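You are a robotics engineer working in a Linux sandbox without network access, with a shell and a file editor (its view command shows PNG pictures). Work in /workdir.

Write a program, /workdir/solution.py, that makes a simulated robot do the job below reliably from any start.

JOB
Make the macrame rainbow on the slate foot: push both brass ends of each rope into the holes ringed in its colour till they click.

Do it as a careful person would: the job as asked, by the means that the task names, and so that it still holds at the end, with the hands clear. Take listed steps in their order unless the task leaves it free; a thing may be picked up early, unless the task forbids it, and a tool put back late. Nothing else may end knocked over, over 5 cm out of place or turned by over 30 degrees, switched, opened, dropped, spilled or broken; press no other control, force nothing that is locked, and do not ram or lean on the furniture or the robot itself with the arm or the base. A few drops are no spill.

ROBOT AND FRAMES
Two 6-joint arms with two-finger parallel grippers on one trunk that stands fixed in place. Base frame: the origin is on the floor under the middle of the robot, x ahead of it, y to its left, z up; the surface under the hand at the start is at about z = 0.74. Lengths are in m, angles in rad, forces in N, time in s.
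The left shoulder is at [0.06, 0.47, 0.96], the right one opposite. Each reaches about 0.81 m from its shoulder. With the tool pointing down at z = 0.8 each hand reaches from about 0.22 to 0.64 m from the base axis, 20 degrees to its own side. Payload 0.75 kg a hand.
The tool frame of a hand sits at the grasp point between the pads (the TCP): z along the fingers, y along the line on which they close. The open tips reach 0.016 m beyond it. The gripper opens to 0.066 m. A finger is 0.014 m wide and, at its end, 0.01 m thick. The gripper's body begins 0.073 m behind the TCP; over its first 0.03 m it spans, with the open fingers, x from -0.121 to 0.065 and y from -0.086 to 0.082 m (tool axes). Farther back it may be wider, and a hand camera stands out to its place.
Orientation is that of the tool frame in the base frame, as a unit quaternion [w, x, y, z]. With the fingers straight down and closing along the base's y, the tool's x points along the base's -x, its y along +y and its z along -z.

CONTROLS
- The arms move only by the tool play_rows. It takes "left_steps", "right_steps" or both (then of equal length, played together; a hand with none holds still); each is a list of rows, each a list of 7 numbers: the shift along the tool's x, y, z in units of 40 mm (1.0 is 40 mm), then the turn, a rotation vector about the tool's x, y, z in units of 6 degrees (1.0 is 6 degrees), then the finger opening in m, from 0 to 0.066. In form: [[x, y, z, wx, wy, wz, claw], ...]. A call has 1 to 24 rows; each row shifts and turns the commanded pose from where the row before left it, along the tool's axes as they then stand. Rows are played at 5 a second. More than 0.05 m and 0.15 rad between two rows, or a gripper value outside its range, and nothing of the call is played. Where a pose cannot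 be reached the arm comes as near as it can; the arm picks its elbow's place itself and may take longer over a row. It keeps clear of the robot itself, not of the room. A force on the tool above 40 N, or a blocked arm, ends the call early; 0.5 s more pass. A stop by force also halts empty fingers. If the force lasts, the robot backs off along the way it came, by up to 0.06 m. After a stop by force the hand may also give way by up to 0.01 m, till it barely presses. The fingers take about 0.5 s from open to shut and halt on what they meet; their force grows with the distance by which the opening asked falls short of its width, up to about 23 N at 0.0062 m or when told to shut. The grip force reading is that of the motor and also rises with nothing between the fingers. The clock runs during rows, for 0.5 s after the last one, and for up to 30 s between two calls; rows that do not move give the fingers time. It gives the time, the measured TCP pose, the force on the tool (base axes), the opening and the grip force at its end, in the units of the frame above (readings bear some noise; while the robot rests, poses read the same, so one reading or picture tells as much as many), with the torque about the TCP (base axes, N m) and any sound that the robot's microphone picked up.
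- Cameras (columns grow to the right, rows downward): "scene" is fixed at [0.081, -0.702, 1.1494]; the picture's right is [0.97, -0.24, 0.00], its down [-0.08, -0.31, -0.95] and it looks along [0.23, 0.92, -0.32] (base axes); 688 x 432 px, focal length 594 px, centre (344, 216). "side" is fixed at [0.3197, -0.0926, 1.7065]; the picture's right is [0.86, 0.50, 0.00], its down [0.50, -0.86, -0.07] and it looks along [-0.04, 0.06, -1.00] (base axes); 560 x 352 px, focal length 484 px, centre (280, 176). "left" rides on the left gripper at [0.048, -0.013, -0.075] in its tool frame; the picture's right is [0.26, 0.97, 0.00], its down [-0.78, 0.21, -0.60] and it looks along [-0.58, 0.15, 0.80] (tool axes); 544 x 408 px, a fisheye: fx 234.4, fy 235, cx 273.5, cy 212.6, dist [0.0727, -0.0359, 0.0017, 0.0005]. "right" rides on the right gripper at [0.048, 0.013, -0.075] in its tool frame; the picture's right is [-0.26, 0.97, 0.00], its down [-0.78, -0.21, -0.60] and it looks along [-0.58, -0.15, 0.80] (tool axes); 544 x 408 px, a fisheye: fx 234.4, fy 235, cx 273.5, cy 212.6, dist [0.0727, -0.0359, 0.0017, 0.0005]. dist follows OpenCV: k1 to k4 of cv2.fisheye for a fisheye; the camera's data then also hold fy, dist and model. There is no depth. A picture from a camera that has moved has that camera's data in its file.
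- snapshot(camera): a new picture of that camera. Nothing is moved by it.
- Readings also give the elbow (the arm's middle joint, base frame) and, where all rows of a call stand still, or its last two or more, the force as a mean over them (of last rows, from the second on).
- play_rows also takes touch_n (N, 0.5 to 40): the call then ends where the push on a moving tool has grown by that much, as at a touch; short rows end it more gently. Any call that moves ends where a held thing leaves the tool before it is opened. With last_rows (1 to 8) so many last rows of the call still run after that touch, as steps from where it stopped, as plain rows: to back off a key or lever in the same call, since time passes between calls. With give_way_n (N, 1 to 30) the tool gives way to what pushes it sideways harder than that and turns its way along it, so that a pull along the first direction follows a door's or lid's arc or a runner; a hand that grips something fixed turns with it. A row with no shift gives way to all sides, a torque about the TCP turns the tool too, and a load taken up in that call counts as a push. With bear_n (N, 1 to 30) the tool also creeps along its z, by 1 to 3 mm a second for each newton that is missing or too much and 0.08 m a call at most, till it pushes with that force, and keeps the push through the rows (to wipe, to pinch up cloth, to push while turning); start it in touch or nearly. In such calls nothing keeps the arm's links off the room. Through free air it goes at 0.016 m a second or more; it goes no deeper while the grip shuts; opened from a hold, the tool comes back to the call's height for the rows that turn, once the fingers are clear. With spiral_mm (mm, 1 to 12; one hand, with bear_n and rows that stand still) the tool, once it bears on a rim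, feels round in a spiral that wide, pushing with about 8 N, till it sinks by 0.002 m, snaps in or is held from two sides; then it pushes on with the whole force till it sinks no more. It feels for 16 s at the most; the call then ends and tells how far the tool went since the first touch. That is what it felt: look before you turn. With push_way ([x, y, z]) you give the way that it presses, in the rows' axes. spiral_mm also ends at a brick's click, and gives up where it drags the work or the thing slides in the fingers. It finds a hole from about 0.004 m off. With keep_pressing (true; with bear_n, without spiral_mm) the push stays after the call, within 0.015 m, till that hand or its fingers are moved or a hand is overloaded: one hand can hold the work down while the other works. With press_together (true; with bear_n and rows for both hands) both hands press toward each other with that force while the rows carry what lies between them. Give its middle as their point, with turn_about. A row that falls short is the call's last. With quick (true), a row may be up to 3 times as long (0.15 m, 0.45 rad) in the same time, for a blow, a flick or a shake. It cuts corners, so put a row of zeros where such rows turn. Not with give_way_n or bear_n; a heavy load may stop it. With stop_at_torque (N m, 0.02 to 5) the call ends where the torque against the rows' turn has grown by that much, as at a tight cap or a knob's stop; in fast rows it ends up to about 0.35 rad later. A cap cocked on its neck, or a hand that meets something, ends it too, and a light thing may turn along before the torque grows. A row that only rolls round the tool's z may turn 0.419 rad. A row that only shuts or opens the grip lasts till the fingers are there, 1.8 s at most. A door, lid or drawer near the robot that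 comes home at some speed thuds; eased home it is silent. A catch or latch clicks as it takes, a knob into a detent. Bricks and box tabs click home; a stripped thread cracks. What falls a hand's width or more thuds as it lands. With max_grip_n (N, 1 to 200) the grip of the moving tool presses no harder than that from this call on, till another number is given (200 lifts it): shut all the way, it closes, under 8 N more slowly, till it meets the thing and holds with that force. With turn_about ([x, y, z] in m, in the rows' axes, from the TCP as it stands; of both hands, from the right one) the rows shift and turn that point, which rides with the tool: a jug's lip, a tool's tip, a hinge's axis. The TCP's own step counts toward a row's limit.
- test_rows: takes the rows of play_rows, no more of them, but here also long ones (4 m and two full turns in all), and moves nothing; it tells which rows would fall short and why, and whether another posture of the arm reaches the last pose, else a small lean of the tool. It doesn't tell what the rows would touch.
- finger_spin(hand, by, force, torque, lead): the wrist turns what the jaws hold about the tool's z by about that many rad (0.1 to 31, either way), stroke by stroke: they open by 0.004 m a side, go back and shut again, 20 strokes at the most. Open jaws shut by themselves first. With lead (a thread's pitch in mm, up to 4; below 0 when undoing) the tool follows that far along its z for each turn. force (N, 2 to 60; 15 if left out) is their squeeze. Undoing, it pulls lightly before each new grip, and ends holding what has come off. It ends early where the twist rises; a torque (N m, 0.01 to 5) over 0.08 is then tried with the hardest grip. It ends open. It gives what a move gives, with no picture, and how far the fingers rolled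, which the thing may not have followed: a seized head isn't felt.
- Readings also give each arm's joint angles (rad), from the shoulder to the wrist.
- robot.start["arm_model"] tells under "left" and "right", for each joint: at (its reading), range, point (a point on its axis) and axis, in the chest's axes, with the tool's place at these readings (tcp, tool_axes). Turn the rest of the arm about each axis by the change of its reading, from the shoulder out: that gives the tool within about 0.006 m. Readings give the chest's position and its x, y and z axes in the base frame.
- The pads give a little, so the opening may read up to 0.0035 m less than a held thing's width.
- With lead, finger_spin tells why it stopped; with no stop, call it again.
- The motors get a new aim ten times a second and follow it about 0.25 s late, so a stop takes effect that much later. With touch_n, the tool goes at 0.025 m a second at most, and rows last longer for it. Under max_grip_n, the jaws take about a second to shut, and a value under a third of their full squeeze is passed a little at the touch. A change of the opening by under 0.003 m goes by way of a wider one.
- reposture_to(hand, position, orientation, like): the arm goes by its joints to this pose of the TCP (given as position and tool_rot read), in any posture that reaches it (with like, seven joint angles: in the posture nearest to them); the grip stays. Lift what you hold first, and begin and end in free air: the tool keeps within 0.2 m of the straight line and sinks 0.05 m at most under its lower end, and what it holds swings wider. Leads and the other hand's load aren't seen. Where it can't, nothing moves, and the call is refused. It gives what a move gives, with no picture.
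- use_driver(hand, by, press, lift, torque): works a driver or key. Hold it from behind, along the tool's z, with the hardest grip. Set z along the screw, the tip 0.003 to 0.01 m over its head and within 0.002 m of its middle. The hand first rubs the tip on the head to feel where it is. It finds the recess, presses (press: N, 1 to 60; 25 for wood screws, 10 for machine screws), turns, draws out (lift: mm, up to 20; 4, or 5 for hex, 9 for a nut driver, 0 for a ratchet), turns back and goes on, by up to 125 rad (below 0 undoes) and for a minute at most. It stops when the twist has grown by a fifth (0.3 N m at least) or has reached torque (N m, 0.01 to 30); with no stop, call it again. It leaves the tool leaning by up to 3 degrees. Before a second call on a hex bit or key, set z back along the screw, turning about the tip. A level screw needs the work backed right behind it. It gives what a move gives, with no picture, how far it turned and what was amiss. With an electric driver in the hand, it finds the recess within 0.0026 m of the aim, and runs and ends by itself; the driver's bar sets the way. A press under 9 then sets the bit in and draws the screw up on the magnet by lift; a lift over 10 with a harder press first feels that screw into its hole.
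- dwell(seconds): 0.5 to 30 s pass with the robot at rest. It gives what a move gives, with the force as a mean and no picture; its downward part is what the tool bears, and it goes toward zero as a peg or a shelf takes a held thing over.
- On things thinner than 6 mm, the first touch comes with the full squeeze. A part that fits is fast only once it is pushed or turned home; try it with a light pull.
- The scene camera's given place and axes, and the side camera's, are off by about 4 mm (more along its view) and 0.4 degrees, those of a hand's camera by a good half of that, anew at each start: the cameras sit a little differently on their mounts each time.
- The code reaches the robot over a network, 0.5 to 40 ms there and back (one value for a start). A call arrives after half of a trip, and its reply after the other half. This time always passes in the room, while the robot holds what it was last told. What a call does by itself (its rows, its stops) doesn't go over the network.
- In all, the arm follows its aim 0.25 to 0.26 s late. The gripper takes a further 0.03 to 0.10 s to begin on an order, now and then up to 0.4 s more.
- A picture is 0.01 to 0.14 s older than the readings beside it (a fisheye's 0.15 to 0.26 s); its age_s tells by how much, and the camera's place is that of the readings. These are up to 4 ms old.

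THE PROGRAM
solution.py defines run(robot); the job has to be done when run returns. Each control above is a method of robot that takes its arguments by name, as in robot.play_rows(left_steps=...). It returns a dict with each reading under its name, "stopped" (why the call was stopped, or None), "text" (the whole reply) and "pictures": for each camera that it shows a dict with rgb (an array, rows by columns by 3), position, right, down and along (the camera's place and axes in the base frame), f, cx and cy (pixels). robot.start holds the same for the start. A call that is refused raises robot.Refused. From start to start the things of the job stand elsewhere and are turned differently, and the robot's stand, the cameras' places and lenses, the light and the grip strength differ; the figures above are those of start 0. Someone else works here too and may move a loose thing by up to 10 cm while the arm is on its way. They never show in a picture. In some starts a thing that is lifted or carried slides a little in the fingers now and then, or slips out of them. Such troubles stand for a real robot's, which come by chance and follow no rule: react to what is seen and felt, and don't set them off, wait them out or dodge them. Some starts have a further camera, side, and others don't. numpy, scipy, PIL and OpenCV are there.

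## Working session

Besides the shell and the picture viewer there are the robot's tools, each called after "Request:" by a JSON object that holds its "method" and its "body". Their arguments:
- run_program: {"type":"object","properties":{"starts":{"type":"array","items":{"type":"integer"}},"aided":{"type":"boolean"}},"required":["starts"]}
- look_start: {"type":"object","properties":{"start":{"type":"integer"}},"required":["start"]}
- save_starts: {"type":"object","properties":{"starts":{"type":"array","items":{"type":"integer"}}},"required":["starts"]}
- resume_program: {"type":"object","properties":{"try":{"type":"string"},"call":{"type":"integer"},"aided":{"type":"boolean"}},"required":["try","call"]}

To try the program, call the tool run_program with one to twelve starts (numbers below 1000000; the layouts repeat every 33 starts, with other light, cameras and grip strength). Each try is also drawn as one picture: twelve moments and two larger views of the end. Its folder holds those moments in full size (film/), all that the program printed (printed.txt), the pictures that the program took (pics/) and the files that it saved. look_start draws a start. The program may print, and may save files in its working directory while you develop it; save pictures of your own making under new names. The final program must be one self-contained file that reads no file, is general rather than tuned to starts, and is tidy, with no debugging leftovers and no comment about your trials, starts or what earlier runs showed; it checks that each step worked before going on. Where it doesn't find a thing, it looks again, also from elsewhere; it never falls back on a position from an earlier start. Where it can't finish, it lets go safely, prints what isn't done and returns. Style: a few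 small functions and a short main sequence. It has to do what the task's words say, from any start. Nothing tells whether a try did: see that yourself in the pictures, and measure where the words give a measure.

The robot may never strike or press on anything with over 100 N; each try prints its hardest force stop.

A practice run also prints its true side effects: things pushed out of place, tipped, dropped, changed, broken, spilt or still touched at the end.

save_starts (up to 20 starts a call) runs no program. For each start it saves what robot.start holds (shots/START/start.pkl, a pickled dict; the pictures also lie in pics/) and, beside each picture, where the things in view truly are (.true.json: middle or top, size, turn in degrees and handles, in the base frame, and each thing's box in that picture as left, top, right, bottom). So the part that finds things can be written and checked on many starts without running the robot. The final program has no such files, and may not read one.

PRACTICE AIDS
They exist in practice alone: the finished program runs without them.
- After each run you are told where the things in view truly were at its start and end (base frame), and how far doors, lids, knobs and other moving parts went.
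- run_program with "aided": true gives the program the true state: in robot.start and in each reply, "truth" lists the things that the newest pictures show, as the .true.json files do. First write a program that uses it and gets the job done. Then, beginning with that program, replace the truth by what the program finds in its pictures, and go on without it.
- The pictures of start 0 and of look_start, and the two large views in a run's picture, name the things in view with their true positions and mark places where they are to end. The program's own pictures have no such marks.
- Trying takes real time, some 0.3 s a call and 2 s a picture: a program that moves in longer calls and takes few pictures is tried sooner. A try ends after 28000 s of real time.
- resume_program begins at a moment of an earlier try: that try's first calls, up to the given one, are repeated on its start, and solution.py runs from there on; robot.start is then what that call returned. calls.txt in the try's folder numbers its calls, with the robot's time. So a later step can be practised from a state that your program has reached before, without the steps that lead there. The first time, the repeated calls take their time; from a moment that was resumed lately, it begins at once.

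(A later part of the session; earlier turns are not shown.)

```bash
cd /workdir && cat src/p4.py
```

```text
# ---------------------------------------------------------------- planning

HELD_OPENING, RELEASE_OPENING, APPROACH = 0.015, 0.019, 0.06
MOST_FAILURES, MOST_REGRIPS = 14, 5
# Ways to set the jaws: opening and offset, then the cost of a rope under either finger and of the way itself.
# A finger that hugs the ferrule slides down into the groove beside it and wedges a neighbour aside.
JAWS = {(0.029, 0): ((300, 300), 0), (0.02, 0): ((120, 120), 0.25),
        (0.021, 0.0035): ((50, 300), 0.2), (0.021, -0.0035): ((300, 50), 0.2)}
SLANTED_JAWS = {(0.038, 0): ((300, 300), 0.4)}
Grasp = collections.namedtuple("Grasp", "cost plug tool opening wrist")


def ideal_hold(angle):
    """A plug in the tool frame, gripped behind the ferrule's middle, its pin at an angle to the fingers."""
    axis = np.array([np.sin(angle), 0, np.cos(angle)])
    return Plug(np.array([0.002, 0, 0.01]) + 0.0025 * axis, axis)


def holding(plug, sideways, held):
    """The tool pose that puts the held plug in another's place, the fingers closing along `sideways`."""
    return plug.frame(sideways) @ np.linalg.inv(held.frame(Y))


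def drawn_back(tool, distance=APPROACH):
    return tool @ pose(-distance * Z)


def over_hole(hole, heading, held, height):
    return holding(Plug(hole + (height + PIN_TIP) * Z, -Z), turn(Z * heading) @ Y, held)


def headings(arm, hole, held):
    """The directions from which the hand can put the held plug in a hole, the best first."""
    options = []
    for off_square in np.radians(np.arange(-40, 41, 4)):
        heading = arm.calibration.x[-1] + off_square
        tools = [over_hole(hole, heading, held, height) for height in (-0.014, 0.02)]
        if arm.choose_wrist(tools):
            gap = arm.room.clearance(tools, HELD_OPENING)
            stretch = np.linalg.norm(to_world(tools[0], -HAND * Z) - SHOULDER)
            if gap > 0.0005:
                options.append((abs(off_square) + 200 * max(0.004 - gap, 0) + 30 * max(stretch - 0.575, 0), heading))
    return [heading for _, heading in sorted(options)]


def grasps(arm, plug, ropes, angles, slant=0):
    """Ways to grip a plug, the best first: deep, with room for the hand, and with no rope under the fingers.

    With a slant the jaws do not stand square to the plug; they turn it as they shut.
    """
    cells = np.vstack([*ropes.values(), np.zeros(3)])
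    others = cKDTree(cells[plug.distance(cells, 0.03) > 0.0115])
    plug = Plug(plug.centre, turn(Z * slant) @ plug.axis, plug.colour, plug.score)
    across = plug.frame(unit(np.cross(plug.axis, (0.1, 0.2, 1))))[:3, :3]
    options = []
    for (opening, aside), (fear, toll) in (SLANTED_JAWS if slant else JAWS).items():
        fingers, fear = np.array([finger_points(opening, side) for side in (-1, 1)]), np.array(fear)
        toll += 1.2 * (opening < 0.025 and not plug.colour)  # a piece of rope is gripped without a close look
        for angle, roll in np.radians(grid(angles, np.arange(0, 360, 5))):
            tool = holding(plug, across @ (np.cos(roll), np.sin(roll), 0), ideal_hold(angle)) @ pose(aside * Y)
            shallow = max(TABLE + 0.0005 - to_world(tool, fingers)[..., 2].min(), 0) / max(-tool[2, 2], 0.15)
            way_in = [drawn_back(tool, shallow + back) for back in (0, 0.015, 0.035, APPROACH)]
            if tool[2, 2] > -0.15 or shallow > 0.0045 or not (wrist := arm.choose_wrist(way_in)):
                continue
            tips, body = (np.concatenate([to_world(t, points) for t in way_in], -2) for points in (fingers, HAND_BODY))
            gap = min(arm.room.gaps(np.vstack(tips))[1].min(), np.min(arm.room.gaps(body)) - 0.006)
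            if gap > 0.001:
                on_tips, on_body = (np.maximum(0.005 - others.query(points, distance_upper_bound=0.01)[0], 0)
                                    for points in (tips, body))
                cost = (300 * shallow + 8 * (shallow > 0) * tool[2, 1] ** 2 + 150 * max(0.008 - gap, 0)
                        + fear @ (on_tips.max(1) + on_tips.sum(1) / 50) + 60 * on_body.max()
                        + 80 * max(-arm.room.from_arches(body, 2), 0)
                        + np.radians(max(angles)) - angle + toll + 1.5 * arm.room.repetition(way_in[0]))
                options.append(Grasp(cost, plug, way_in[0], opening, wrist))
    return sorted(options, key=lambda grasp: grasp.cost)


def leash_path(arm, start, end, held, rise):
    """Joint angles between two postures that lead the held plug on a level line and turn it little, or None.

    Where a seated plug stands in the way, the line bows out to the front.
    """
    path = [start, *joint_stops(start, end, min(0.3, 0.4 * np.abs(end - start).max()))]
    places = np.linspace(*(to_world(arm.calibration.hand(q), held.centre) for q in (start, end)), len(path))
    places[:, 2] = places[:, 2].max() + rise
    gaps = arm.room.gaps(np.linspace(places[0], places[-1], 30))[1]
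    if gaps.min() < min(gaps[0] - 0.001, FERRULE_RADIUS + 0.005):
        places -= 0.03 * np.outer(np.sin(np.linspace(0, np.pi, len(path))), arm.calibration.foot()[:3, 0])
    path = [arm.calibration.bring(q, held.centre, place) for q, place in zip(path, places)]
    if any(q is None for q in path):
        return None
    tools = [arm.calibration.hand(q) for q in path]
    turns = [np.linalg.norm(twist_between(*pair)[3:]) for pair in [(tools[0], tools[-1]), *zip(tools, tools[1:])]]
    return path if sum(turns[1:]) < turns[0] + 0.7 and arm.room.clearance(tools, HELD_OPENING) > 0.002 else None


def plan_leash(arm, start, held):
    """For a plug whose rope is already fast: the way to its hole and the heading there, or None."""
    hole = arm.room.hole(held.colour, -min(arm.room.seated[held.colour]))
    for heading in headings(arm, hole, held)[:5]:
        tools = [over_hole(hole, heading, held, height) for height in (0.012, -0.014)]
        ends = [arm.calibration.joints_for(tools[0], wrist) for wrist in (1, -1) if arm.choose_wrist(tools, [wrist])]
        for end in sorted(ends, key=lambda q: np.abs(q - start).max()):
            for rise in (0.008, 0.025, 0.05):
                if (path := leash_path(arm, start, end, held, rise)) is not None:
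                    return path, heading
    return None


def plan_grasp(arm, plugs, ropes):
    """The best grasp of any of these plugs, or None; a second end must also get to its hole."""
    options = [grasp for plug in plugs for grasp in grasps(arm, plug, ropes, (46, 54, 62))[:20]]
    for grasp in sorted(options, key=lambda grasp: grasp.cost - 3 * grasp.plug.score):
        if not arm.room.seated[grasp.plug.colour]:
            return grasp
        held = grasp.plug.seen_from(grasp.tool)
        held.centre[1] = 0
        for wrist in (grasp.wrist, -grasp.wrist):
            if (arm.choose_wrist([drawn_back(grasp.tool), grasp.tool], [wrist])
                    and plan_leash(arm, arm.calibration.joints_for(grasp.tool, wrist), held)):
                return grasp._replace(wrist=wrist)
    return None


def first_that_drags(arm, options, shift, lift=0):
    """The first of these grasps from which the hand can rise and make this shift, and the poses it then passes."""
    for grasp in options:
        way = [shifted(grasp.tool, step) for step in ((shift[2] + lift) * Z, shift + lift * Z, shift)]
        passed = [grasp.tool, *np.linspace(way[0], way[1], 8), way[2]]
        wrist = arm.choose_wrist([drawn_back(grasp.tool), *passed, drawn_back(way[2])])
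        if wrist and arm.room.clearance(passed[1:], grasp.opening) > 0.004:
            return grasp._replace(wrist=wrist), way if lift else way[:2]
    return None


def plan_rehang(arm, plugs, ropes):
    """Where to grip a rope that is fast at one end, and how to shift its other end to the front of the foot."""
    for plug in plugs:
        pieces = [Plug(plug.centre - back * plug.axis, plug.axis) for back in (0, 0.03, 0.045)]
        options = [grasp for piece in pieces for grasp in grasps(arm, piece, ropes, (30, 50, 70, 90, 110))[:8]]
        shift = to_world(arm.calibration.foot(), -(0.03 + HOLE_OFFSET[plug.colour] / 2) * X) - plug.centre
        shift[2] = max(FOOT_TOP - plug.tip()[2], 0) + 0.008
        if drag := first_that_drags(arm, sorted(options, key=lambda grasp: grasp.cost), shift):
            return drag
    return None


def rope_pieces(cells, plugs):
    """The ends and short pieces of a rope on the table, each facing both ways, in the form of plugs."""
    lines = [(plug.centre[:2], plug.axis[:2]) for plug in plugs]
    for near in sorted(cKDTree(cells).query_ball_point(cells, 0.015), key=len, reverse=True):
        centre = cells[near, :2].mean(0)
        if len(near) > 20 and all(np.linalg.norm(centre - other) > 0.025 for other, _ in lines):
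            lines.append((centre, np.linalg.svd(cells[near, :2] - centre)[2][0]))
    return [Plug(np.r_[centre, TABLE + FERRULE_RADIUS], np.r_[way * axis, 0])
            for centre, axis in lines for way in (1, -1)]


def plan_drag(arm, colour, plugs, ropes, lift=0):
    """Where to grip a lying rope and how to shift it into the open, lifted so far on the way; or None.

    The shift goes partly sideways and the grip leads it, which draws the two ends apart.
    A rope that reaches under the platform is drawn well out, or it would slide off the table's edge there.
    """
    lying = arm.room.lying_part(ropes[colour])
    whole = np.vstack([lying[::10], *((plug.centre, plug.tip()) for plug in plugs)])
    if len(whole) < 2:
        return None
    sideways = np.r_[np.linalg.svd(whole[:, :2] - whole[:, :2].mean(0), full_matrices=False)[2][1], 0]
    cells = np.vstack(list(ropes.values()))
    others = cKDTree(np.vstack([cells[cKDTree(whole).query(cells)[0] > 0.018], np.zeros(3)]))
    outward = 0.15 if whole[:, 0].min() < PLATFORM[0] + PLATFORM_HALF[0] + 0.025 else -1

    def crowding(shift):
        way = [whole + share * shift for share in (0, 0.25, 0.5, 0.75, 1)]
        gaps = [arm.room.gaps(points)[1].min() for points in way]
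        apart = np.array([others.query(points)[0] for points in way])
        outside = np.maximum((0.3, -0.42) - way[-1].min(0)[:2], 0) + np.maximum(way[-1].max(0)[:2] - (0.44, 0.08), 0)
        return (0.15 * np.linalg.norm(shift) + outside.sum() + max(0.04 - abs(shift @ sideways), 0)
                + max(0.05 - gaps[-1], 0) + 10 * max(min(gaps[0], 0.02) - min(gaps), 0)
                + 3 * max(0.04 - apart[-1].min(), 0) + np.mean(apart[1:] < 0.015) + 2 * max(outward - shift[0], 0))

    shifts = grid(np.arange(-0.2, 0.21, 0.02), np.arange(-0.32, 0.3, 0.02), [0])
    pieces = rope_pieces(lying[lying[:, 2] < TABLE + 0.013], plugs)
    options = [grasp for piece in pieces for slant in (0, -0.55, 0.55)
               for grasp in grasps(arm, piece, ropes, (60, 75, 90), slant)[:2]]
    shortest = np.clip(0.04 * len(arm.room.tried), 0.045, 0.22)  # where short shifts did not help, go farther
    for shift in sorted(shifts[np.linalg.norm(shifts, axis=1) > shortest], key=crowding)[:200]:
        lead = 4 * unit(shift) + 10 * sideways * np.sign(shift @ sideways)
        options.sort(key=lambda grasp: grasp.cost - grasp.plug.centre @ lead)
        if drag := first_that_drags(arm, options, shift + 0.008 * Z, lift):
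            return drag
    return None


# ---------------------------------------------------------------- the steps

# Ways to look at a rope: the hand's heading and tilt in degrees, and the camera's distance.
LYING_SIGHTS = ((60, 20, 0.24), (0, -18, 0.24), (70, -25, 0.24))
STANDING_SIGHTS = ((40, 40, 0.24), (0, 0, 0.3), (-15, 40, 0.24), (10, 60, 0.22))


def survey_foot(arm):
    """Find the foot and the card beside it."""
    views = []
    for x, y, heading, tilt in ((0.48, -0.08, 0, 12), (0.48, -0.2, 10, 25), (0.5, 0.05, 30, 30), (0.4, -0.1, 0, 0)):
        views += arm.views_of((x, y, TABLE), [(heading, tilt, 0.33)])
        if arm.calibration.foot_known():
            beside = to_world(arm.calibration.foot(), 0.18 * Y - 0.03 * X)
            arm.room.card = find_card(views + arm.views_of(beside, [(0, 42, 0.32), (20, 20, 0.3), (90, 20, 0.3)]))
            return
    raise Trouble("the foot was not found")


def survey_rope(arm, colour, attempt):
    """Views that show where a rope's loose ends are, roughly, and that place; it varies with the attempt."""
    if arm.room.seated[colour]:
        front, along = ((1, 0.3), (0.4, -1), (0.4, 1.2))[attempt % 3]
        side = min(arm.room.seated[colour])
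        return [], to_world(arm.calibration.foot(), HOLE_OFFSET[colour] * (along * side * Y - front * X))
    x = (0.28, 0.33, 0.25)[attempt % 3]
    views = [view for y in (-0.05, -0.2, -0.35) for view in arm.views_of((x, y, TABLE), [(0, 0, 0.38)])]
    lying = arm.room.lying_part(find_ropes(views)[colour])
    return views, lying.mean(0) if len(lying) else to_world(arm.calibration.foot(), -0.03 * X)


def loose_ends(room, views, colour):
    plugs = [plug for plug in find_plugs(views, colour, 0.3 if room.seated[colour] else 0.5)
             if np.all(room.gaps(np.array([plug.centre, plug.tip()]))[1] > (0.003, -0.004))]
    return [plug for plug in plugs if plug.score > plugs[0].score - 0.15][:2 - len(room.seated[colour])]


def find_ends(arm, colour, attempt):
    """A rope's loose ends and the views that show them; doubtful ones are looked at from closer by."""
    views, target = survey_rope(arm, colour, attempt)
    sights = np.array(STANDING_SIGHTS if arm.room.seated[colour] else LYING_SIGHTS) + ((0, 25, -20)[attempt % 3], 0, 0)
    views += arm.views_of(target, sights)
    if not views:
        raise Trouble("the rope cannot be looked at")
    plugs = loose_ends(arm.room, views, colour)
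    if plugs and plugs[0].score < 0.75:
        views += arm.views_of(np.mean([plug.centre for plug in plugs], 0), sights[-2:] + (20, 0, -0.05))
        plugs = loose_ends(arm.room, views, colour)
    return plugs, views


def close_on(arm, tool, opening, plug=None):
    """Move in along the fingers, which may just meet the table, and shut them. A plug is sighted on the way."""
    arm.opening = opening
    arm.settle(drawn_back(tool, 0.022), 0.0015)
    if plug:
        tool = shifted(tool, sidestep(arm.look(), plug, tool[:3, 1]))
        arm.settle(drawn_back(tool, 0.022), 0.001)
    with contextlib.suppress(Trouble):  # it may stop a little short
        arm.glide(tool, 0.006)
    arm.relax()
    if np.linalg.norm(arm.tool[:3, 3] - tool[:3, 3]) > 0.007:
        raise Trouble("something is in the fingers' way")
    arm.grip(0)
    if not (0.0125 < arm.width < 0.0165 if plug else 0.006 < arm.width):
        raise Trouble("the fingers closed on nothing, or on the wrong thing")


def drag_clear(arm, grasp, way):
    """Grip a rope, lead it through these poses of the hand and let go."""
    arm.room.tried.append(grasp.tool)
    arm.swing(drawn_back(grasp.tool), grasp.wrist)
    close_on(arm, grasp.tool, grasp.opening)
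    for tool in way:
        arm.glide(tool, 0.01)
    let_go(arm)


def pick_up(arm, grasp, views, fussy):
    """Look at the plug once more from close by and grip it. Returns it in the tool frame."""
< truncated lines 278-309 >
    for share, aside, wrist in grid([1, 0.8, 0.6, 0.4], np.arange(0, 0.1, 0.02), [1, -1]):
        front = hole - axes @ (share * (0.05 + offset), side * aside, 0)
        down = [over_hole(front, heading, held, height) for height in np.linspace(0.04 + 2 * offset, 0.02, 5)]
        way_in = strides(down[-1], over_hole(hole, heading, held, 0.008), 0.02)
        path = [arm.calibration.joints_for(tool, wrist) for tool in down]
        if all(q is not None for q in path) and arm.choose_wrist([down[-1], way_in[-1]], [wrist]):
            tight = max(0.008 - arm.room.clearance([*down, *way_in[:-1]], HELD_OPENING), 0)
            travel = np.abs(np.diff([arm.q, *path], axis=0)).max(1) @ (0.3, 1, 1, 1, 1)
            options.append((30 * tight + 0.15 * (1 - share) + aside + 0.01 * travel, path))
    return min(options, key=lambda option: option[0])[1] if options else None


def carry_first(arm, held, side):
    """Bring a plug upright to its hole, low from the front, so that the other end trails in front of the foot."""
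    for heading in headings(arm, arm.room.hole(held.colour, side), held):
        if path := plan_landing(arm, arm.room.hole(held.colour, side), heading, held, side):
            break
    else:
        raise Trouble("the hole is out of reach")
    arm.swing(arm.calibration.hand(path[0]), np.sign(path[0][4]), least_height=arm.tool[2, 3])
    arm.follow(path[1:])
    held = check_hold(arm, held)
    hole = arm.room.hole(held.colour, side)
    front = (to_world(arm.tool, held.tip()) - hole) * (1, 1, 0)
    for share in (0.7, 0):
        arm.glide(over_hole(hole + share * front, heading, held, 0.008), 0.012)
    return heading


def carry_second(arm, held):
    plan = plan_leash(arm, arm.q, held)
    if plan is None:
        raise Trouble("no way to the hole")
    arm.follow(plan[0])
    return plan[1]


def pin_depth(arm, held):
    return FOOT_TOP - to_world(arm.tool, held.tip())[2]


def enter_hole(arm, held, side, heading, probe):
    """Hover over the hole, a little beyond or short of it by `probe`, and lower the pin gently."""
    for look in range(5):
        goal = over_hole(arm.room.hole(held.colour, side) + probe * turn(Z * heading) @ X, heading, held, 0.003)
        miss = to_world(arm.tool, held.tip()) - to_world(goal, held.tip())
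        if look == 4 or np.linalg.norm(miss * (1, 1, 0.4)) < 0.0012:
            break
        arm.settle(goal)
        held = steadied(held, check_hold(arm, held))
    for depth in (0.003, 0.006, 0.009, 0.009):
        arm.glide(shifted(goal, -depth * Z), 0.003)
    return held


def steadied(held, seen):
    """The mean of two measurements of the held plug, unless it has slid between them."""
    if abs((seen.tip() - held.tip()) @ X) > 0.002:
        return seen
    return Plug((held.centre + seen.centre) / 2, held.axis + seen.axis, held.colour, seen.score)


def push(arm, held, start, force, rock=(0, 0)):
    """Bear on the plug while tipping it by so many degrees about its pin. Returns whether it pays to go on.

    The wrist yields outwards, which would wedge the pin, so the push leans back against the drift from `start`.
    """
    outward = np.cross(held.axis, Y)
    drift = (to_local(start, to_world(arm.tool, held.centre)) - held.centre) @ outward
    way = unit(held.axis - np.clip(0.2 + drift / 0.006, -0.2, 0.6) * outward)
    rows = np.c_[np.zeros((4, 3)), np.outer([1, 1, 1, 0], rock[0] * Y + rock[1] * outward) / 18, np.zeros(4)]
    reply = arm.robot.play_rows(right_steps=rows.tolist(), bear_n=force, give_way_n=1, push_way=way.tolist(),
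                                turn_about=(held.tip() - 0.006 * held.axis).tolist())
    return not (arm.read(reply)["stopped"] or arm.clicked or arm.width < 0.0125)


def press(arm, held):
    """Push the pin down ever harder till it clicks, rocking it if it sticks.

    The depth tells when to give up: too little and it has missed the hole, too much and it slides in the fingers.
    """
    start, circle = arm.tool, np.array([(1, 0), (0, 1), (-1, 0), (0, -1)])
    rocks = np.diff(np.vstack([np.zeros((6, 2)), 2 * circle, 4 * circle, (0, 0)]), axis=0)
    for force, rock in zip([4, 8, 12, 15] + [18] * 3 + [21] * 6 + [24], rocks):
        if not push(arm, held, start, force, rock) or force > 15 and not 0.0055 < pin_depth(arm, held) < 0.016:
            break
    if arm.clicked and arm.width > 0.0125:
        push(arm, held, start, 15)
    arm.calibration.doubt_foot(0.002)
    arm.relax()


def resists_pull(arm):
    pulled = shifted(arm.tool, 0.007 * Z)
    arm.glide(pulled, 0.004)
    short = pulled[2, 3] - arm.tool[2, 3]
    arm.relax()
    return short > 0.0035


def latches(arm, held):
    """Press a plug that stands in its hole. Returns whether it clicked and then bore a light pull."""
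    press(arm, held)
    if arm.width < 0.0125 and not arm.clicked:
        raise Trouble("the plug slipped out of the fingers")
    return arm.clicked and resists_pull(arm)


def leave_standing(arm):
    """Let go of a plug that sticks in its hole short of the click, to take a fresh hold of it later."""
    arm.relax()
    let_go(arm)
    raise Trouble("the pin sticks in its hole")


def withdraw(arm, held):
    """Lift the pin clear of the foot, pulling too lightly to lift the foot with it. Returns the plug as held."""
    arm.relax()
    asked = arm.tool[2, 3]
    while pin_depth(arm, held) > -0.004:
        if asked - arm.tool[2, 3] > 0.011:
            leave_standing(arm)
        arm.glide(shifted(arm.tool, 0.005 * Z), 0.003)
        asked += 0.005
    held = check_hold(arm, held)
    arm.clicked = False
    return held


def leave_seated(arm, colour, side):
    arm.room.mark_seated(colour, side)
    let_go(arm)


def push_home(arm, held, side, heading):
    """Put the pin in its hole and press it home; where it misses the hole, try a little to either side."""
    for misses, probe in enumerate((-0.0015, 0.0005, -0.0037, -0.0005, -0.0025, 0.003, -0.006)):
        home = over_hole(arm.room.hole(held.colour, side), heading, held, -0.014)
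        if arm.room.clearance([home], HELD_OPENING) < -0.001:
            raise Trouble("the plug has slid too far between the fingers")
        arm.room.unsure = (held.colour, side)
        held = enter_hole(arm, held, side, heading, probe)
        if pin_depth(arm, held) > 0.003 or misses > 2:  # the rope's other end may be propping the hand up
            if latches(arm, held):
                return leave_seated(arm, held.colour, side)
            held = check_hold(arm, held)
            if pin_depth(arm, held) > 0.005:
                leave_standing(arm)
        held = withdraw(arm, held)
    raise Trouble("the pin did not go home")


def press_again(arm, colour, side):
    """Take a fresh hold of a plug that stands in its hole, each time from another side; press it or set it in anew."""
    plug, held = Plug(arm.room.hole(colour, side) + (FERRULE_HALF + 0.005) * Z, -Z, colour), ideal_hold(np.radians(54))
    held.colour = colour
    for heading in np.roll(headings(arm, arm.room.hole(colour, side), held), -3 * (arm.room.regrips - 1)):
        tool = holding(plug, turn(Z * heading) @ Y, held)
        if wrist := arm.choose_wrist([drawn_back(tool), tool]):
            arm.swing(drawn_back(tool), wrist)
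            arm.look()
            inward = -0.0015 * side * arm.calibration.foot()[:3, 1]  # away from the neighbour already seated
            tool[:2, 3] += (arm.room.hole(colour, side) + inward - plug.centre)[:2]
            close_on(arm, tool, 0.022)
            if latches(arm, held):
                return leave_seated(arm, colour, side)
            return push_home(arm, withdraw(arm, held), side, heading)
    raise Trouble("the hole is out of reach")


def let_go(arm):
    """Open a little, back away, and open wide. Where there is no room behind, the hand goes more upwards."""
    arm.grip(min(max(RELEASE_OPENING, arm.width + 0.004, arm.opening), WIDE_OPEN))
    arm.glide(drawn_back(arm.tool, 0.035), 0.008)
    retreats = [shifted(drawn_back(arm.tool, back), (0.07 - back) * Z) for back in (0.05, 0.025, 0)]
    arm.glide(max(retreats, key=lambda tool: min(arm.room.clearance([tool], arm.opening), 0.01)))
    arm.grip(WIDE_OPEN)


def set_down(arm):
    """Lower what the hand holds to the table, clear of the foot."""
    points = np.vstack([hand_points(RELEASE_OPENING), ideal_hold(np.radians(54)).tip()])
    for back in np.arange(0, 0.15, 0.02):
        above_table = shifted(arm.tool, -back * arm.calibration.foot()[:3, 0])
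        drop = arm.room.gaps(to_world(above_table, points))[0].min() - 0.008
        if drop < 0.01 or all(arm.room.gaps(to_world(above_table, points) - share * drop * Z)[1].min() > 0.008
                              for share in (0, 0.5, 1)):
            break
    if drop >= 0.01:
        for tool in (shifted(arm.tool, 0.015 * Z), shifted(above_table, 0.015 * Z), shifted(above_table, -drop * Z)):
            arm.glide(tool, 0.01)


def recover(arm):
    """After a step went wrong: take the load off the hand, put down what it holds and let go."""
    for step in (Arm.relax, set_down, let_go, let_go):
        if arm.opening < WIDE_OPEN and (step is not set_down or arm.opening < 0.006 < arm.width and not arm.clicked):
            with contextlib.suppress(Trouble, arm.robot.Refused):
                step(arm)


def rope_in_the_way(room, colour, plugs, views, ropes):
    """Another loose rope that lies across this loose one, or against one of these plugs; or None."""
    lying = room.lying_part(ropes[colour])
    for other in (c for c, sides in room.seated.items() if c != colour and not sides):
        if not room.seated[colour] and len(lying) and lies_across(views, colour, other, lying):
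            return other
        for plug in plugs:
            distances = plug.distance(room.on_open_table(ropes[other], 0.05))
            if np.sum((distances > 0.012) & (distances < 0.03)) > 25:
                return other
    return None


def choose_grasp(arm, colour, attempt):
    """A grasp of a loose end, the views, and the side of its hole. If the end is hard to get at, a rope is shifted.

    A rope that crosses itself untwists if the end of its lower leg goes in first.
    """
    fast = arm.room.seated[colour]
    for good_enough in (3, np.inf) if fast else (1.2, 2, np.inf):
        ends, views = find_ends(arm, colour, attempt)
        ropes = find_ropes(views)
        plugs = ends if fast or attempt > 7 else lower_ends(views, ends, ropes[colour])
        grasp, drag = plan_grasp(arm, plugs, ropes), None
        to_free = plugs if attempt % 3 < 2 and (len(plugs) < len(ends) or fast and arm.room.tried) else []
        if good_enough < np.inf and (other := rope_in_the_way(arm.room, colour, to_free, views, ropes)):
            its_plugs, its_views = find_ends(arm, other, attempt)
            drag = plan_drag(arm, other, its_plugs, find_ropes(its_views), lift=0 if fast else 0.08)
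        if not drag and (grasp.cost if grasp else 99) > good_enough:
            drag = plan_rehang(arm, plugs, ropes) if fast else plan_drag(arm, colour, plugs, ropes)
        if not drag:
            break
        drag_clear(arm, *drag)
    if grasp is None:
        raise Trouble("no loose end can be gripped")
    if fast:
        return grasp, views, -min(fast)
    path = follow_rope(grasp.plug, ends, ropes[colour])
    return grasp, views, -1 if bends_left(path, ropes[colour]) else 1  # the rope must arch towards its other hole


def plug_one_end(arm, colour, attempt):
    arm.clicked, arm.room.regrips = False, 0
    grasp, views, side = choose_grasp(arm, colour, attempt)
    held = pick_up(arm, grasp, views, fussy=attempt % 3 < 2)
    if arm.room.seated[colour]:
        heading = carry_second(arm, held)
    else:
        arm.glide(shifted(arm.tool, 0.04 * Z), 0.01)
        held = check_hold(arm, held)
        arm.rise(1.0)
        heading = carry_first(arm, held, side)
    push_home(arm, check_hold(arm, held), side, heading)


def survey_holes(arm):
    """Look at the foot. Returns the holes, as colour and side, seen with their plug in them, and those seen empty."""
    views = arm.views_of(arm.calibration.foot()[:3, 3], [(20, 45, 0.26), (-10, 45, 0.26)])
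    if not views:
        raise Trouble("the foot cannot be looked at")
    stub, rim = grid([0], [-0.003, 0, 0.003], [-0.003, 0, 0.003]), grid([-0.007, 0.007], [-0.007, 0.007], [0])
    filled, empty = set(), set()
    for view, colour, side in itertools.product(views, HOLE_OFFSET, (-1, 1)):
        ring, brass, rope = (view.shows(material, arm.room.hole(colour, side) + points).mean() for material, points
                             in ((colour, rim), ("yellow", stub + 0.018 * Z), (colour, stub + 0.035 * Z)))
        if min(brass, rope) > 0.3:
            filled.add((colour, side))
        elif ring > 0.5 and brass < 0.2:
            empty.add((colour, side))
    return filled, empty - filled


def inspect(arm):
    """Press home an end that was left standing in its hole, and strike off one that has left a finished arch."""
    room, (filled, empty) = arm.room, survey_holes(arm)
    if room.unsure in filled and room.regrips < MOST_REGRIPS:
        room.regrips += 1
        press_again(arm, *room.unsure)
    elif room.unsure in filled:
        room.mark_seated(*room.unsure, clicked=arm.clicked)
    elif room.unsure in empty:
        room.unsure = None
    for colour, side in empty:
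        if len(room.seated[colour]) == 2:
            room.seated[colour].remove(side)
            raise Trouble(f"an end of the {colour} rope has come out")


def next_job(room, failures):
    """The outermost rope that still has an end to plug in, with the number of its ends seated; or None."""
    jobs = [(colour, len(sides)) for colour, sides in room.seated.items() if len(sides) < 2]
    return next((job for job in jobs if failures[job] < MOST_FAILURES), None)


def run(robot):
    park_left_hand(robot)
    arm = Arm(robot)
    arm.look()
    home, failures = arm.tool, collections.Counter()
    while job := next_job(arm.room, failures):
        try:
            if arm.room.card is None:
                survey_foot(arm)
            if arm.room.unsure:
                inspect(arm)
            if job == next_job(arm.room, failures):
                plug_one_end(arm, job[0], failures[job])
            if len(arm.room.seated[job[0]]) == 2:
                inspect(arm)
        except (Trouble, robot.Refused) as trouble:
            print(f"{job[0]} rope: {trouble}")
            failures[job] += 1
            recover(arm)
    with contextlib.suppress(Trouble, robot.Refused):
        arm.swing(home, 1)
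    for colour, sides in arm.room.seated.items():
        if len(sides) < 2:
            print(f"Not done: {2 - len(sides)} end(s) of the {colour} rope are not plugged in.")
    for colour, _ in arm.room.unclicked:
        print(f"Not done: an end of the {colour} rope stands in its hole but has not clicked.")
```

```bash
cd /workdir && sed -n 272,312p src/p4.py
```

```text
        arm.glide(tool, 0.01)
    let_go(arm)


def pick_up(arm, grasp, views, fussy):
    """Look at the plug once more from close by and grip it. Returns it in the tool frame."""
    arm.room.tried.append(grasp.tool)
    arm.swing(drawn_back(grasp.tool), grasp.wrist)
    close = arm.look()
    plug = refine_plug(views + [close], grasp.plug, 0.002)
    if score_plug([close], plug) < 0.45 or np.linalg.norm(plug.centre - grasp.plug.centre) > 0.008:
        if fussy:
            raise Trouble("the plug is hidden, or not where it was seen")
        plug = grasp.plug
    tool = holding(plug, grasp.tool[:3, 1], grasp.plug.seen_from(grasp.tool))
    tool[2, 3] += max(TABLE + 0.0005 - to_world(tool, hand_points(grasp.opening))[:, 2].min(), 0)
    close_on(arm, tool, grasp.opening, plug)
    held = check_hold(arm, plug.seen_from(arm.tool))
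    if fussy and held.centre[2] > FINGER_TIP + 0.001:
        raise Trouble("the grip is too shallow")
    return held


def check_hold(arm, held):
    """Look, and measure the plug between the fingers anew."""
    view = arm.look()
    if arm.width < 0.0125:
        raise Trouble("the plug slipped out of the fingers")
    seen = measure_held(view, arm.calibration.seat(), held)
    if seen.score < 0.4:
        slid = measure_held(view, arm.calibration.seat(), held, (-0.02, -0.015, -0.01, 0.009))
        seen = slid if slid.score > 0.5 else seen
    return seen


def plan_landing(arm, hole, heading, held, side):
    """How to let a hanging rope down in front of its hole: the joint angles from above down to there."""
    offset, axes, options = HOLE_OFFSET[held.colour], arm.calibration.foot()[:3, :3], []
    for share, aside, wrist in grid([1, 0.8, 0.6, 0.4], np.arange(0, 0.1, 0.02), [1, -1]):
        front = hole - axes @ (share * (0.05 + offset), side * aside, 0)
        down = [over_hole(front, heading, held, height) for height in np.linspace(0.04 + 2 * offset, 0.02, 5)]
```

```bash
cd /workdir && cat src/p3.py
```

```text
# ---------------------------------------------------------------- keeping clear

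def box_points(low, high):
    return grid(*(np.linspace(a, b, int((b - a) / 0.016) + 2) for a, b in zip(low, high)))


# The gripper's rail, camera, bracket and wrist motor, in the tool frame.
HAND_BODY = np.vstack([box_points(*box) for box in (
    ((-0.038, -0.08, -0.108), (0.028, 0.08, -0.073)), ((0.042, 0.002, -0.1), (0.065, 0.024, -0.08)),
    ((-0.121, -0.025, -0.135), (-0.06, 0.025, -0.09)), ((-0.04, -0.04, -0.23), (0.04, 0.04, -0.13)))])
# The card leans back on a stand. Its frame lies in the centre of the printed arches, with x level and backwards.
CARD_SLOPE, CARD_NORMAL = np.array([0.483, 0, 0.876]), np.array([-0.876, 0, 0.483])
CARD_BULK, CARD_HALF = np.array([0.0235, 0, 0.0205]), np.array([0.049, 0.1, 0.0635])
SIGHT_LINE = unit(np.array([-0.12, -0.12, 1]))


def box_distance(points, half):
    beyond = abs(points) - half
    return np.linalg.norm(np.maximum(beyond, 0), axis=1) + np.minimum(beyond.max(1), 0)


def hand_points(opening):
    return np.vstack([finger_points(opening, -1), finger_points(opening, 1), HAND_BODY])


def find_card(views):
    """The pose of the card, found by its print of three arches over a dark bar; or None."""
    angles = np.linspace(0, np.pi, 9)[:, None]
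    arch = np.cos(angles) * Y + np.sin(angles) * CARD_SLOPE
    marks = {"red": 0.0615 * arch, "yellow": 0.0427 * arch, "blue": 0.024 * arch, "white": 0.052 * arch,
             "slate": 0.08 * np.cos(angles) * Y - 0.0335 * CARD_SLOPE}
    places = grid(np.arange(0.2, 0.68, 0.003), np.arange(-0.45, 0.45, 0.003), [TABLE + 0.043])
    places = places[sum(view.shows("white", places) * view.shows("slate", places + marks["slate"][4])
                        for view in views) > 0.3]
    best = (0.3, None)
    for yaw in np.radians(np.arange(-60, 61, 4)) if len(places) else ():
        axes = turn(Z * yaw)
        match = sum(np.mean([view.shows(material, places[:, None] + points @ axes.T).mean(1)
                             for material, points in marks.items()], 0) ** 2 for view in views)
        if match.max() > best[0]:
            best = (match.max(), pose(places[match.argmax()], axes))
    return best[1]


def find_ropes(views):
    """The places over the table that most views show as rope or brass, by colour; brass counts as yellow."""
    def solid_ones(cells):
        votes = np.zeros((len(cells), 4), np.float32)
        for view in views:
            pixels = view.pixels(cells)
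            votes += np.column_stack([sample(view.like[material], pixels) for material in (*HOLE_OFFSET, "anything")])
            keep = votes[:, 3] - votes[:, :3].sum(1) < 1.5
            cells, votes = cells[keep], votes[keep]
        return np.c_[cells, votes[:, :3].argmax(1)][votes[:, :3].sum(1) > np.maximum(0.72 * votes[:, 3], 1.5)]

    heights = TABLE + np.arange(0.006, 0.17, 0.005)
    solid = in_parts(solid_ones, grid(np.arange(0.14, 0.66, 0.004), np.arange(-0.5, 0.22, 0.004), heights), 30000)
    return {colour: flattened(solid[solid[:, 3] == k, :3]) for k, colour in enumerate(HOLE_OFFSET)}


def flattened(cells):
    """Views from above make a lying rope look tall; drop the places just over it."""
    height = cells[:, 2] - TABLE
    lying = cKDTree(np.vstack([cells[height < 0.008, :2], np.zeros(2)]))
    return cells[(height < 0.013) | (height > 0.06) | (lying.query(cells[:, :2])[0] > 0.013)]


def lies_across(views, colour, other, cells):
    """Whether another rope shows in the gaps of the rope that lies in these places."""
    xs, ys = (np.arange(low - 0.06, high + 0.06, 0.002) for low, high in zip(cells.min(0)[:2], cells.max(0)[:2]))
    plane = grid(xs, ys, [TABLE + 0.009]).reshape(len(xs), len(ys), 3)
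    disc, areas = cv2.getStructuringElement(cv2.MORPH_ELLIPSE, (15, 15)), []
    for view in views:
        bridged = cv2.erode(cv2.morphologyEx(view.shows(colour, plane), cv2.MORPH_CLOSE, disc), np.ones((2, 2)))
        areas.append(np.sum((bridged > 0.5) & (view.shows(other, plane) > 0.5)))
    return np.median(areas) > 12


def follow_rope(plug, ends, cells):
    """The likeliest of many paths along a lying rope, from this plug to the other end if that was seen."""
    rope, turns = cKDTree(np.vstack([cells, [plug.centre] * 5])[:, :2]), np.linspace(-0.9, 0.9, 13)
    paths, ways, costs = plug.centre[None, None, :2], np.arctan2(-plug.axis[1:2], -plug.axis[:1]), np.zeros(1)
    for _ in np.arange(0.02, ROPE_LENGTH[plug.colour], 0.01):
        ways, paths = (ways[:, None] + turns).ravel(), np.repeat(paths, len(turns), 0)
        places = paths[:, -1] + 0.01 * np.c_[np.cos(ways), np.sin(ways)]
        costs = (costs[:, None] + turns ** 2).ravel() + np.minimum(rope.query(places, 5)[0].mean(1) / 0.005, 2.5) ** 2
        order = np.argsort(costs)
        distinct = np.unique(np.c_[places / 0.004, ways / 0.25][order].round(), axis=0, return_index=True)[1]
        keep = order[np.sort(distinct)[:300]]
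        paths, ways, costs = np.concatenate([paths, places[:, None]], 1)[keep], ways[keep], costs[keep]
    last = np.c_[paths[:, -1], np.full(len(paths), plug.centre[2])]
    for end in ends:
        costs += 9 * (plug.distance(last, 0.06) < end.distance(last, 0.06) - 0.005)
    return paths[costs.argmin()]


def gaps_within(path):
    """The distances between each point of a path and those well behind it."""
    return np.linalg.norm(path[:, None] - path, axis=2) + np.tri(len(path), k=7)


def bends_left(path, cells):
    """Whether a lying rope bends to the left along this path.

    Where its bend is hidden, the path runs back on itself; then the side on which the rest lies decides.
    """
    steps = np.diff(path, axis=0) @ (1, 1j)
    if np.mean(gaps_within(path).min(1) < 0.008) < 0.16:
        return np.angle(steps[1:] / steps[:-1]).sum() > 0
    gaps, nearest = cKDTree(path[:2 * len(path) // 5]).query(cells[:, :2])
    leftward = ((cells[:, :2] - path[nearest]) @ (1, 1j) / steps[nearest]).imag
    return np.sign(leftward[(gaps > 0.012) & (gaps < 0.12)]).sum() > 0


def crosses_on_top(views, colour, path):
    """Whether a rope's first leg lies over its second. At a crossing the shading runs along the upper one."""
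    gaps = gaps_within(path)
    legs = list(np.unravel_index(gaps.argmin(), gaps.shape))
    ways = np.c_[unit(np.gradient(path, axis=0)[legs]), [0, 0]]
    if gaps.min() > 0.007 or abs(np.cross(*ways)[2]) < 0.4:
        return False
    patch = np.r_[path[legs].mean(0), TABLE + 0.02] + grid(*[np.linspace(-0.007, 0.007, 8)] * 2, [0])
    roughness = np.zeros(2)
    for view in views[-3:]:  # the closest ones
        brightness = channels(view.picture)[0]
        ahead, behind = (sample(brightness, view.pixels(patch + step * ways[:, None])) for step in (0.002, -0.002))
        roughness += abs(ahead - behind) @ view.shows(colour, patch)
    return roughness[0] < 0.75 * roughness[1]


def lower_ends(views, ends, cells):
    """The ends of a lying rope, less one whose leg lies on top where the rope crosses itself."""
    return [end for end in ends if not crosses_on_top(views, end.colour, follow_rope(end, ends, cells))] or ends


class Room:
    """What the hand has to keep clear of: table, platform, foot, card and the plugs already seated.

    `unsure` is the hole, if any, where a plug may have been left short of its click, `regrips` counts the fresh
    holds taken there, and `unclicked` holds the holes given up on. `tried` holds the tool poses of the grasps
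    tried since the last plug went home.
    """

    def __init__(self, calibration):
        self.calibration, self.card, self.unsure, self.tried = calibration, None, None, []
        self.seated, self.unclicked, self.regrips = {colour: set() for colour in HOLE_OFFSET}, set(), 0

    def mark_seated(self, colour, side, clicked=True):
        self.seated[colour].add(side)
        self.unclicked = self.unclicked - {(colour, side)} if clicked else self.unclicked | {(colour, side)}
        self.unsure, self.tried = None, []

    def hole(self, colour, side):
        return to_world(self.calibration.foot(), side * HOLE_OFFSET[colour] * Y)

    def distances(self, points):
        """Distances of points from the table and from each of the other things."""
        on_foot = to_local(self.calibration.foot(), points)
        gaps = [points[:, 2] - TABLE, box_distance(on_foot + FOOT_HALF[2] * Z, FOOT_HALF),
                box_distance(points - PLATFORM, PLATFORM_HALF)]
        if self.card is not None:
            on_card = to_local(self.card, points)
            gaps.append(np.maximum(box_distance(on_card - CARD_BULK, CARD_HALF), on_card @ CARD_NORMAL) - 0.008)
        for colour, sides in self.seated.items():
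            for side in sides:
                x, y, z = (on_foot - side * HOLE_OFFSET[colour] * Y).T
                gaps.append(np.hypot(np.hypot(x, y), np.maximum(z - 0.035, 0)) - FERRULE_RADIUS)
        return np.array(gaps)

    def gaps(self, points):
        """Distances of points from the table, and from the nearest other thing."""
        distances = self.distances(points)
        return distances[0], distances[1:].min(0)

    def on_open_table(self, cells, height):
        return cells[(cells[:, 2] < TABLE + height) & (self.gaps(cells)[1] > 0.005)]

    def lying_part(self, cells):
        """The largest connected part of a rope's places that lies on the open table, if there is one."""
        cells = self.on_open_table(cells, 0.024)
        if len(cells) < 20:
            return cells[:0]
        tree = cKDTree(cells)
        labels = connected_components(tree.sparse_distance_matrix(tree, 0.009, output_type="coo_matrix"))[1]
        return cells[labels == np.bincount(labels).argmax()]

    def clearance(self, tools, opening):
        points = hand_points(opening)
        return min(np.min(self.gaps(to_world(tool, points))) for tool in tools)

    def from_arches(self, points, ends=1):
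        """How far points stay out of the space that the arches take up, once so many ends are seated."""
        if sum(map(len, self.seated.values())) + bool(self.unsure) < ends:
            return 1
        return box_distance(to_local(self.calibration.foot(), points), np.array([0.02, 0.1, 0.14])).min()

    def leeway(self, tool, opening, give=0):
        """The hand's distances from each thing and from the arches, which may give so far."""
        points = to_world(tool, hand_points(opening))
        return np.r_[self.distances(points).min(1), self.from_arches(points) + give]

    def repetition(self, tool):
        """How much a grasp resembles those already tried, about 1 for each that is the same."""
        return sum(np.exp(-np.sum((twist_between(tool, tried) / np.repeat([0.015, 0.5], 3)) ** 2))
                   for tried in self.tried)


# ---------------------------------------------------------------- the arm

class Trouble(Exception):
    """A step did not work; the hand lets go and the plug is tried afresh."""


def quaternion(tool):
    return np.roll(Rotation.from_matrix(tool[:3, :3]).as_quat(), 1).tolist()


def shifted(tool, shift):
    return pose(tool[:3, 3] + shift, tool[:3, :3])


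def rows_between(start, end, opening, step=0.02):
    """Rows for play_rows that lead straight from one commanded pose to another."""
    shift, rotation = np.split(twist_between(start, end), 2)
    count = int(max(np.linalg.norm(shift) / step, np.linalg.norm(rotation) / 0.1)) + 1
    return [[*(shift @ turn(rotation * k / count) / count / 0.04), *(np.degrees(rotation) / count / 6), opening]
            for k in range(count)]


def strides(start, end, longest):
    return np.linspace(start, end, int(np.abs(end - start).max() / longest) + 2)[1:]


def joint_stops(start, end, longest=1.2):
    """Strides between two postures. None ends with the wrist straight, where the posture would be ambiguous."""
    stops = strides(start, end, longest)
    stops[:, 4] = np.copysign(np.maximum(abs(stops[:, 4]), 0.12), stops[:, 4])
    return stops


def park_left_hand(robot):
    w, *xyz = robot.start["left_tool_rot"]
    start = pose(robot.start["left_position"], Rotation.from_quat([*xyz, w]).as_matrix())
    rows = rows_between(start, pose((0.3, 0.45, 1.1), start[:3, :3]), WIDE_OPEN, 0.035)
    robot.play_rows(left_steps=np.array(rows).tolist())


class Arm:
    """The right arm. Poses are true ones; commands and readings pass through the calibration.

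    Each joint trails its command by its sag, and by its friction in the way it last moved.
    """
    FRICTION = np.array([4, 11, 7.5, 3, 3, 4.5]) / 1000
    NEAR_ENOUGH = np.array([0.7, 0.8, 1, 2, 2, 4]) / 1000

    def __init__(self, robot):
        self.robot, self.opening, self.clicked = robot, WIDE_OPEN, False
        self.read(robot.start)
        picture = robot.start["pictures"]["right"]
        axes = Rotation.from_matrix(np.column_stack([picture[way] for way in ("right", "down", "along")]))
        self.calibration = Calibration(np.linalg.solve(forward(self.q), pose(picture["position"], axes.as_matrix())))
        self.room, self.gains = Room(self.calibration), colour_gains(picture, self.calibration.mount)
        self.command, self.sag, self.strain, self.friction = self.q, np.zeros(6), np.zeros(6), self.FRICTION

    def read(self, reply):
        """Take in a reply. The position is read more finely than the joints, so it refines them."""
        q = np.delete(reply["right_joint angles"], 2)
        jacobian = slopes(lambda at: forward(at)[:3, 3], q)
        self.q = q + np.linalg.pinv(jacobian) @ (reply["right_position"] - forward(q)[:3, 3])
        self.width = reply["right_opening"]
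        self.clicked |= "snap" in str(reply.get("heard"))
        return reply

    @property
    def tool(self):
        return self.calibration.hand(self.q)

    @property
    def wrist(self):
        return 1 if self.q[4] > 0 else -1

    def joints(self, tool):
        q = self.calibration.joints_for(tool, self.wrist)
        if q is None:
            raise Trouble("out of reach")
        return q

    def look(self):
        picture = self.robot.snapshot(camera="right")["pictures"]["right"]
        picture = {**picture, "rgb": cv2.transform(np.ascontiguousarray(picture["rgb"]), np.diag(self.gains))}
        self.calibration.moved_to(self.q)
        view = View(picture, self.tool, self.calibration.seat(), max(self.width, 0))
        if self.width > WIDE_OPEN - 0.001 and not self.calibration.seat_known():
            self.calibration.sight_fingers(view)
        self.calibration.track_foot(view)
        return view

    def aim(self, q):
        self.strain = np.clip(self.strain + (q - self.command) / self.friction, -1, 1)
        self.command = q

    def play(self, stops=(), still=2, step=0.02, **options):
        """Lead the command straight through these joint angles, then rest."""
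        rows = []
        for q in stops:
            rows += rows_between(forward(self.command), forward(q), self.opening, step)
            self.aim(q)
        rows += [[0, 0, 0, 0, 0, 0, self.opening]] * still
        for first in range(0, len(rows), 24):
            reply = self.robot.play_rows(right_steps=np.array(rows[first:first + 24], float).tolist(), **options)
            if self.read(reply)["stopped"] or "out of reach" in reply["text"]:
                self.relax()
                raise Trouble("the arm fell short: " + (reply["stopped"] or "out of reach"))

    def set_joints(self, q):
        tool = forward(q)
        reply = self.robot.reposture_to(hand="right", position=tool[:3, 3].tolist(), orientation=quaternion(tool),
                                        like=np.insert(q, 2, 0).tolist())
        self.aim(q)
        return self.read(reply)

    def relax(self):
        """Put the command where the arm is, which takes all load off the hand."""
        self.set_joints(self.q + self.sag)
        self.strain = np.zeros(6)

    def follow(self, path):
        """Pass through these joint angles in free air; by rows where a move by the joints is refused."""
        for goal in path:
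            goal = goal + self.sag + np.sign(goal - self.q) * self.friction
            for q in joint_stops(self.command, goal):
                try:
                    stopped = self.set_joints(q)["stopped"]
                except self.robot.Refused:
                    stopped = self.play(strides(self.command, q, 0.07), step=0.04)
                if stopped or np.abs(self.q - q).max() > 0.3:
                    self.relax()
                    raise Trouble("the arm fell short: " + (stopped or "it took another posture"))
        self.play(still=1)
        self.sag = self.command - self.q - self.strain * self.friction

    def grip(self, opening):
        self.opening = opening
        self.play(still=3)

    def glide(self, tool, step=0.02):
        """Move straight to a pose. Joints that turn back are first led across their friction."""
        miss = self.joints(tool) - self.q
        moving = abs(miss) > self.NEAR_ENOUGH
        taut = self.command + moving * (np.sign(miss) - self.strain) * self.friction
        self.play([taut, taut + moving * miss], step=step)

    def settle(self, tool, tolerance=0.0006):
        """Close in on a pose in free air, learning the friction from the joints that turn back."""
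        for attempt in range(7):
            before = self.strain
            self.glide(tool, 0.008)
            if attempt:
                short = (self.joints(tool) - self.q) * (self.strain - before) / 2
                self.friction = np.clip(self.friction + 0.3 * short, 0.5 * self.FRICTION, 1.7 * self.FRICTION)
            if np.linalg.norm(self.tool[:3, 3] - tool[:3, 3]) < tolerance:
                return

    def route(self, tool, wrist, least_height=0):
        """The postures on the way to a pose: direct if the way is clear, else up, over and down; or None."""
        goal = self.calibration.joints_for(tool, wrist) if wrist else None
        if goal is None:
            return None
        for room, give in ((0.027, 0), (0.012, 0), (0.012, 0.02), (0.006, 0.02)):
            for inward, height in grid([0, 0.06, 0.12], np.maximum([0, 0.95, 1.0, 1.06], least_height)):
                up, over = self.raised(self.q, height, inward), self.raised(goal, height, max(inward - 0.06, 0))
                stops = [self.q, up, over, goal]
                if all(q is not None for q in stops) and self.path_is_clear(stops, room, give):
                    return [q for q, after in zip(stops[1:], stops[2:])
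                            if min(np.abs(q - after).max(), np.abs(q - self.q).max()) > 0.02] + [goal]
        return None

    def swing(self, tool, wrist, least_height=0):
        route = self.route(tool, wrist, least_height)
        if route is None:
            raise Trouble("no clear way for the hand")
        self.follow(route)

    def raised(self, q, height, inward=0):
        """This posture lifted to a height, drawn towards the shoulder and tilted as far as reach needs; or None."""
        tool = self.calibration.hand(q)
        lift, way = max(height - tool[2, 3], 0) * Z, unit((SHOULDER - tool[:3, 3]) * (1, 1, 0))
        for distance in np.arange(inward, 0.2, 0.02):
            goal = shifted(tool, lift + distance * way)
            lifted = self.calibration.joints_for(goal, np.sign(q[4]))
            if lifted is None or not within_limits(lifted) or np.abs(lifted - q).max() > 1.5:
                lifted = self.calibration.bring(q, np.zeros(3), goal[:3, 3])
            if lifted is not None:
                return lifted
        return None

    def rise(self, height):
        q = self.raised(self.q, height)
        if q is None:
            raise Trouble("out of reach")
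        self.follow([q])

    def path_is_clear(self, stops, room, give):
        for first, second in zip(stops, stops[1:]):
            way = [first, *joint_stops(first, second)]
            way = np.vstack([first, *(strides(*pair, 0.06) for pair in zip(way, way[1:]))])
            gaps = np.array([self.room.leeway(self.calibration.hand(q), self.width, give) for q in way])
            if np.any(gaps < np.minimum(gaps[[0, -1]].min(0), room) - 0.002):
                return False
        return True

    def choose_wrist(self, tools, wrists=(1, -1)):
        """The wrist's bend that reaches all these poses well, preferably the present one; or None."""
        options = []
        for wrist in wrists:
            path = [self.calibration.joints_for(tool, wrist) for tool in tools]
            reached = all(q is not None and abs(q[4]) > 0.25 and within_limits(q) for q in path)
            if reached and np.ptp(path, axis=0).max() < 1.2:
                options.append((np.abs(path[0] - self.q).max() + 1.5 * (wrist != self.wrist) - 0.5 * wrist, wrist))
        return min(options)[1] if options else None

    def view_of(self, target, heading, tilt, distance):
        """Look at a place, leaning towards the shoulder as far as reach needs; None if the hand cannot get there."""
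        for lean, back in grid(np.arange(0, 0.8, 0.1), [0, 0.05]):
            axes = turn(lean * unit(np.cross(target - SHOULDER, Z))) @ leaning(np.radians(heading), np.radians(tilt))
            tool = pose(target - axes @ (self.calibration.mount[:3, 3] + (distance + back) * SIGHT_LINE), axes)
            wrist = self.choose_wrist([tool])
            if self.room.leeway(tool, self.opening).min() > 0.03 and (route := self.route(tool, wrist)):
                self.follow(route)
                return self.look()
        return None

    def views_of(self, target, sights):
        views = [self.view_of(np.asarray(target), *sight) for sight in sights]
        return [view for view in views if view]
```

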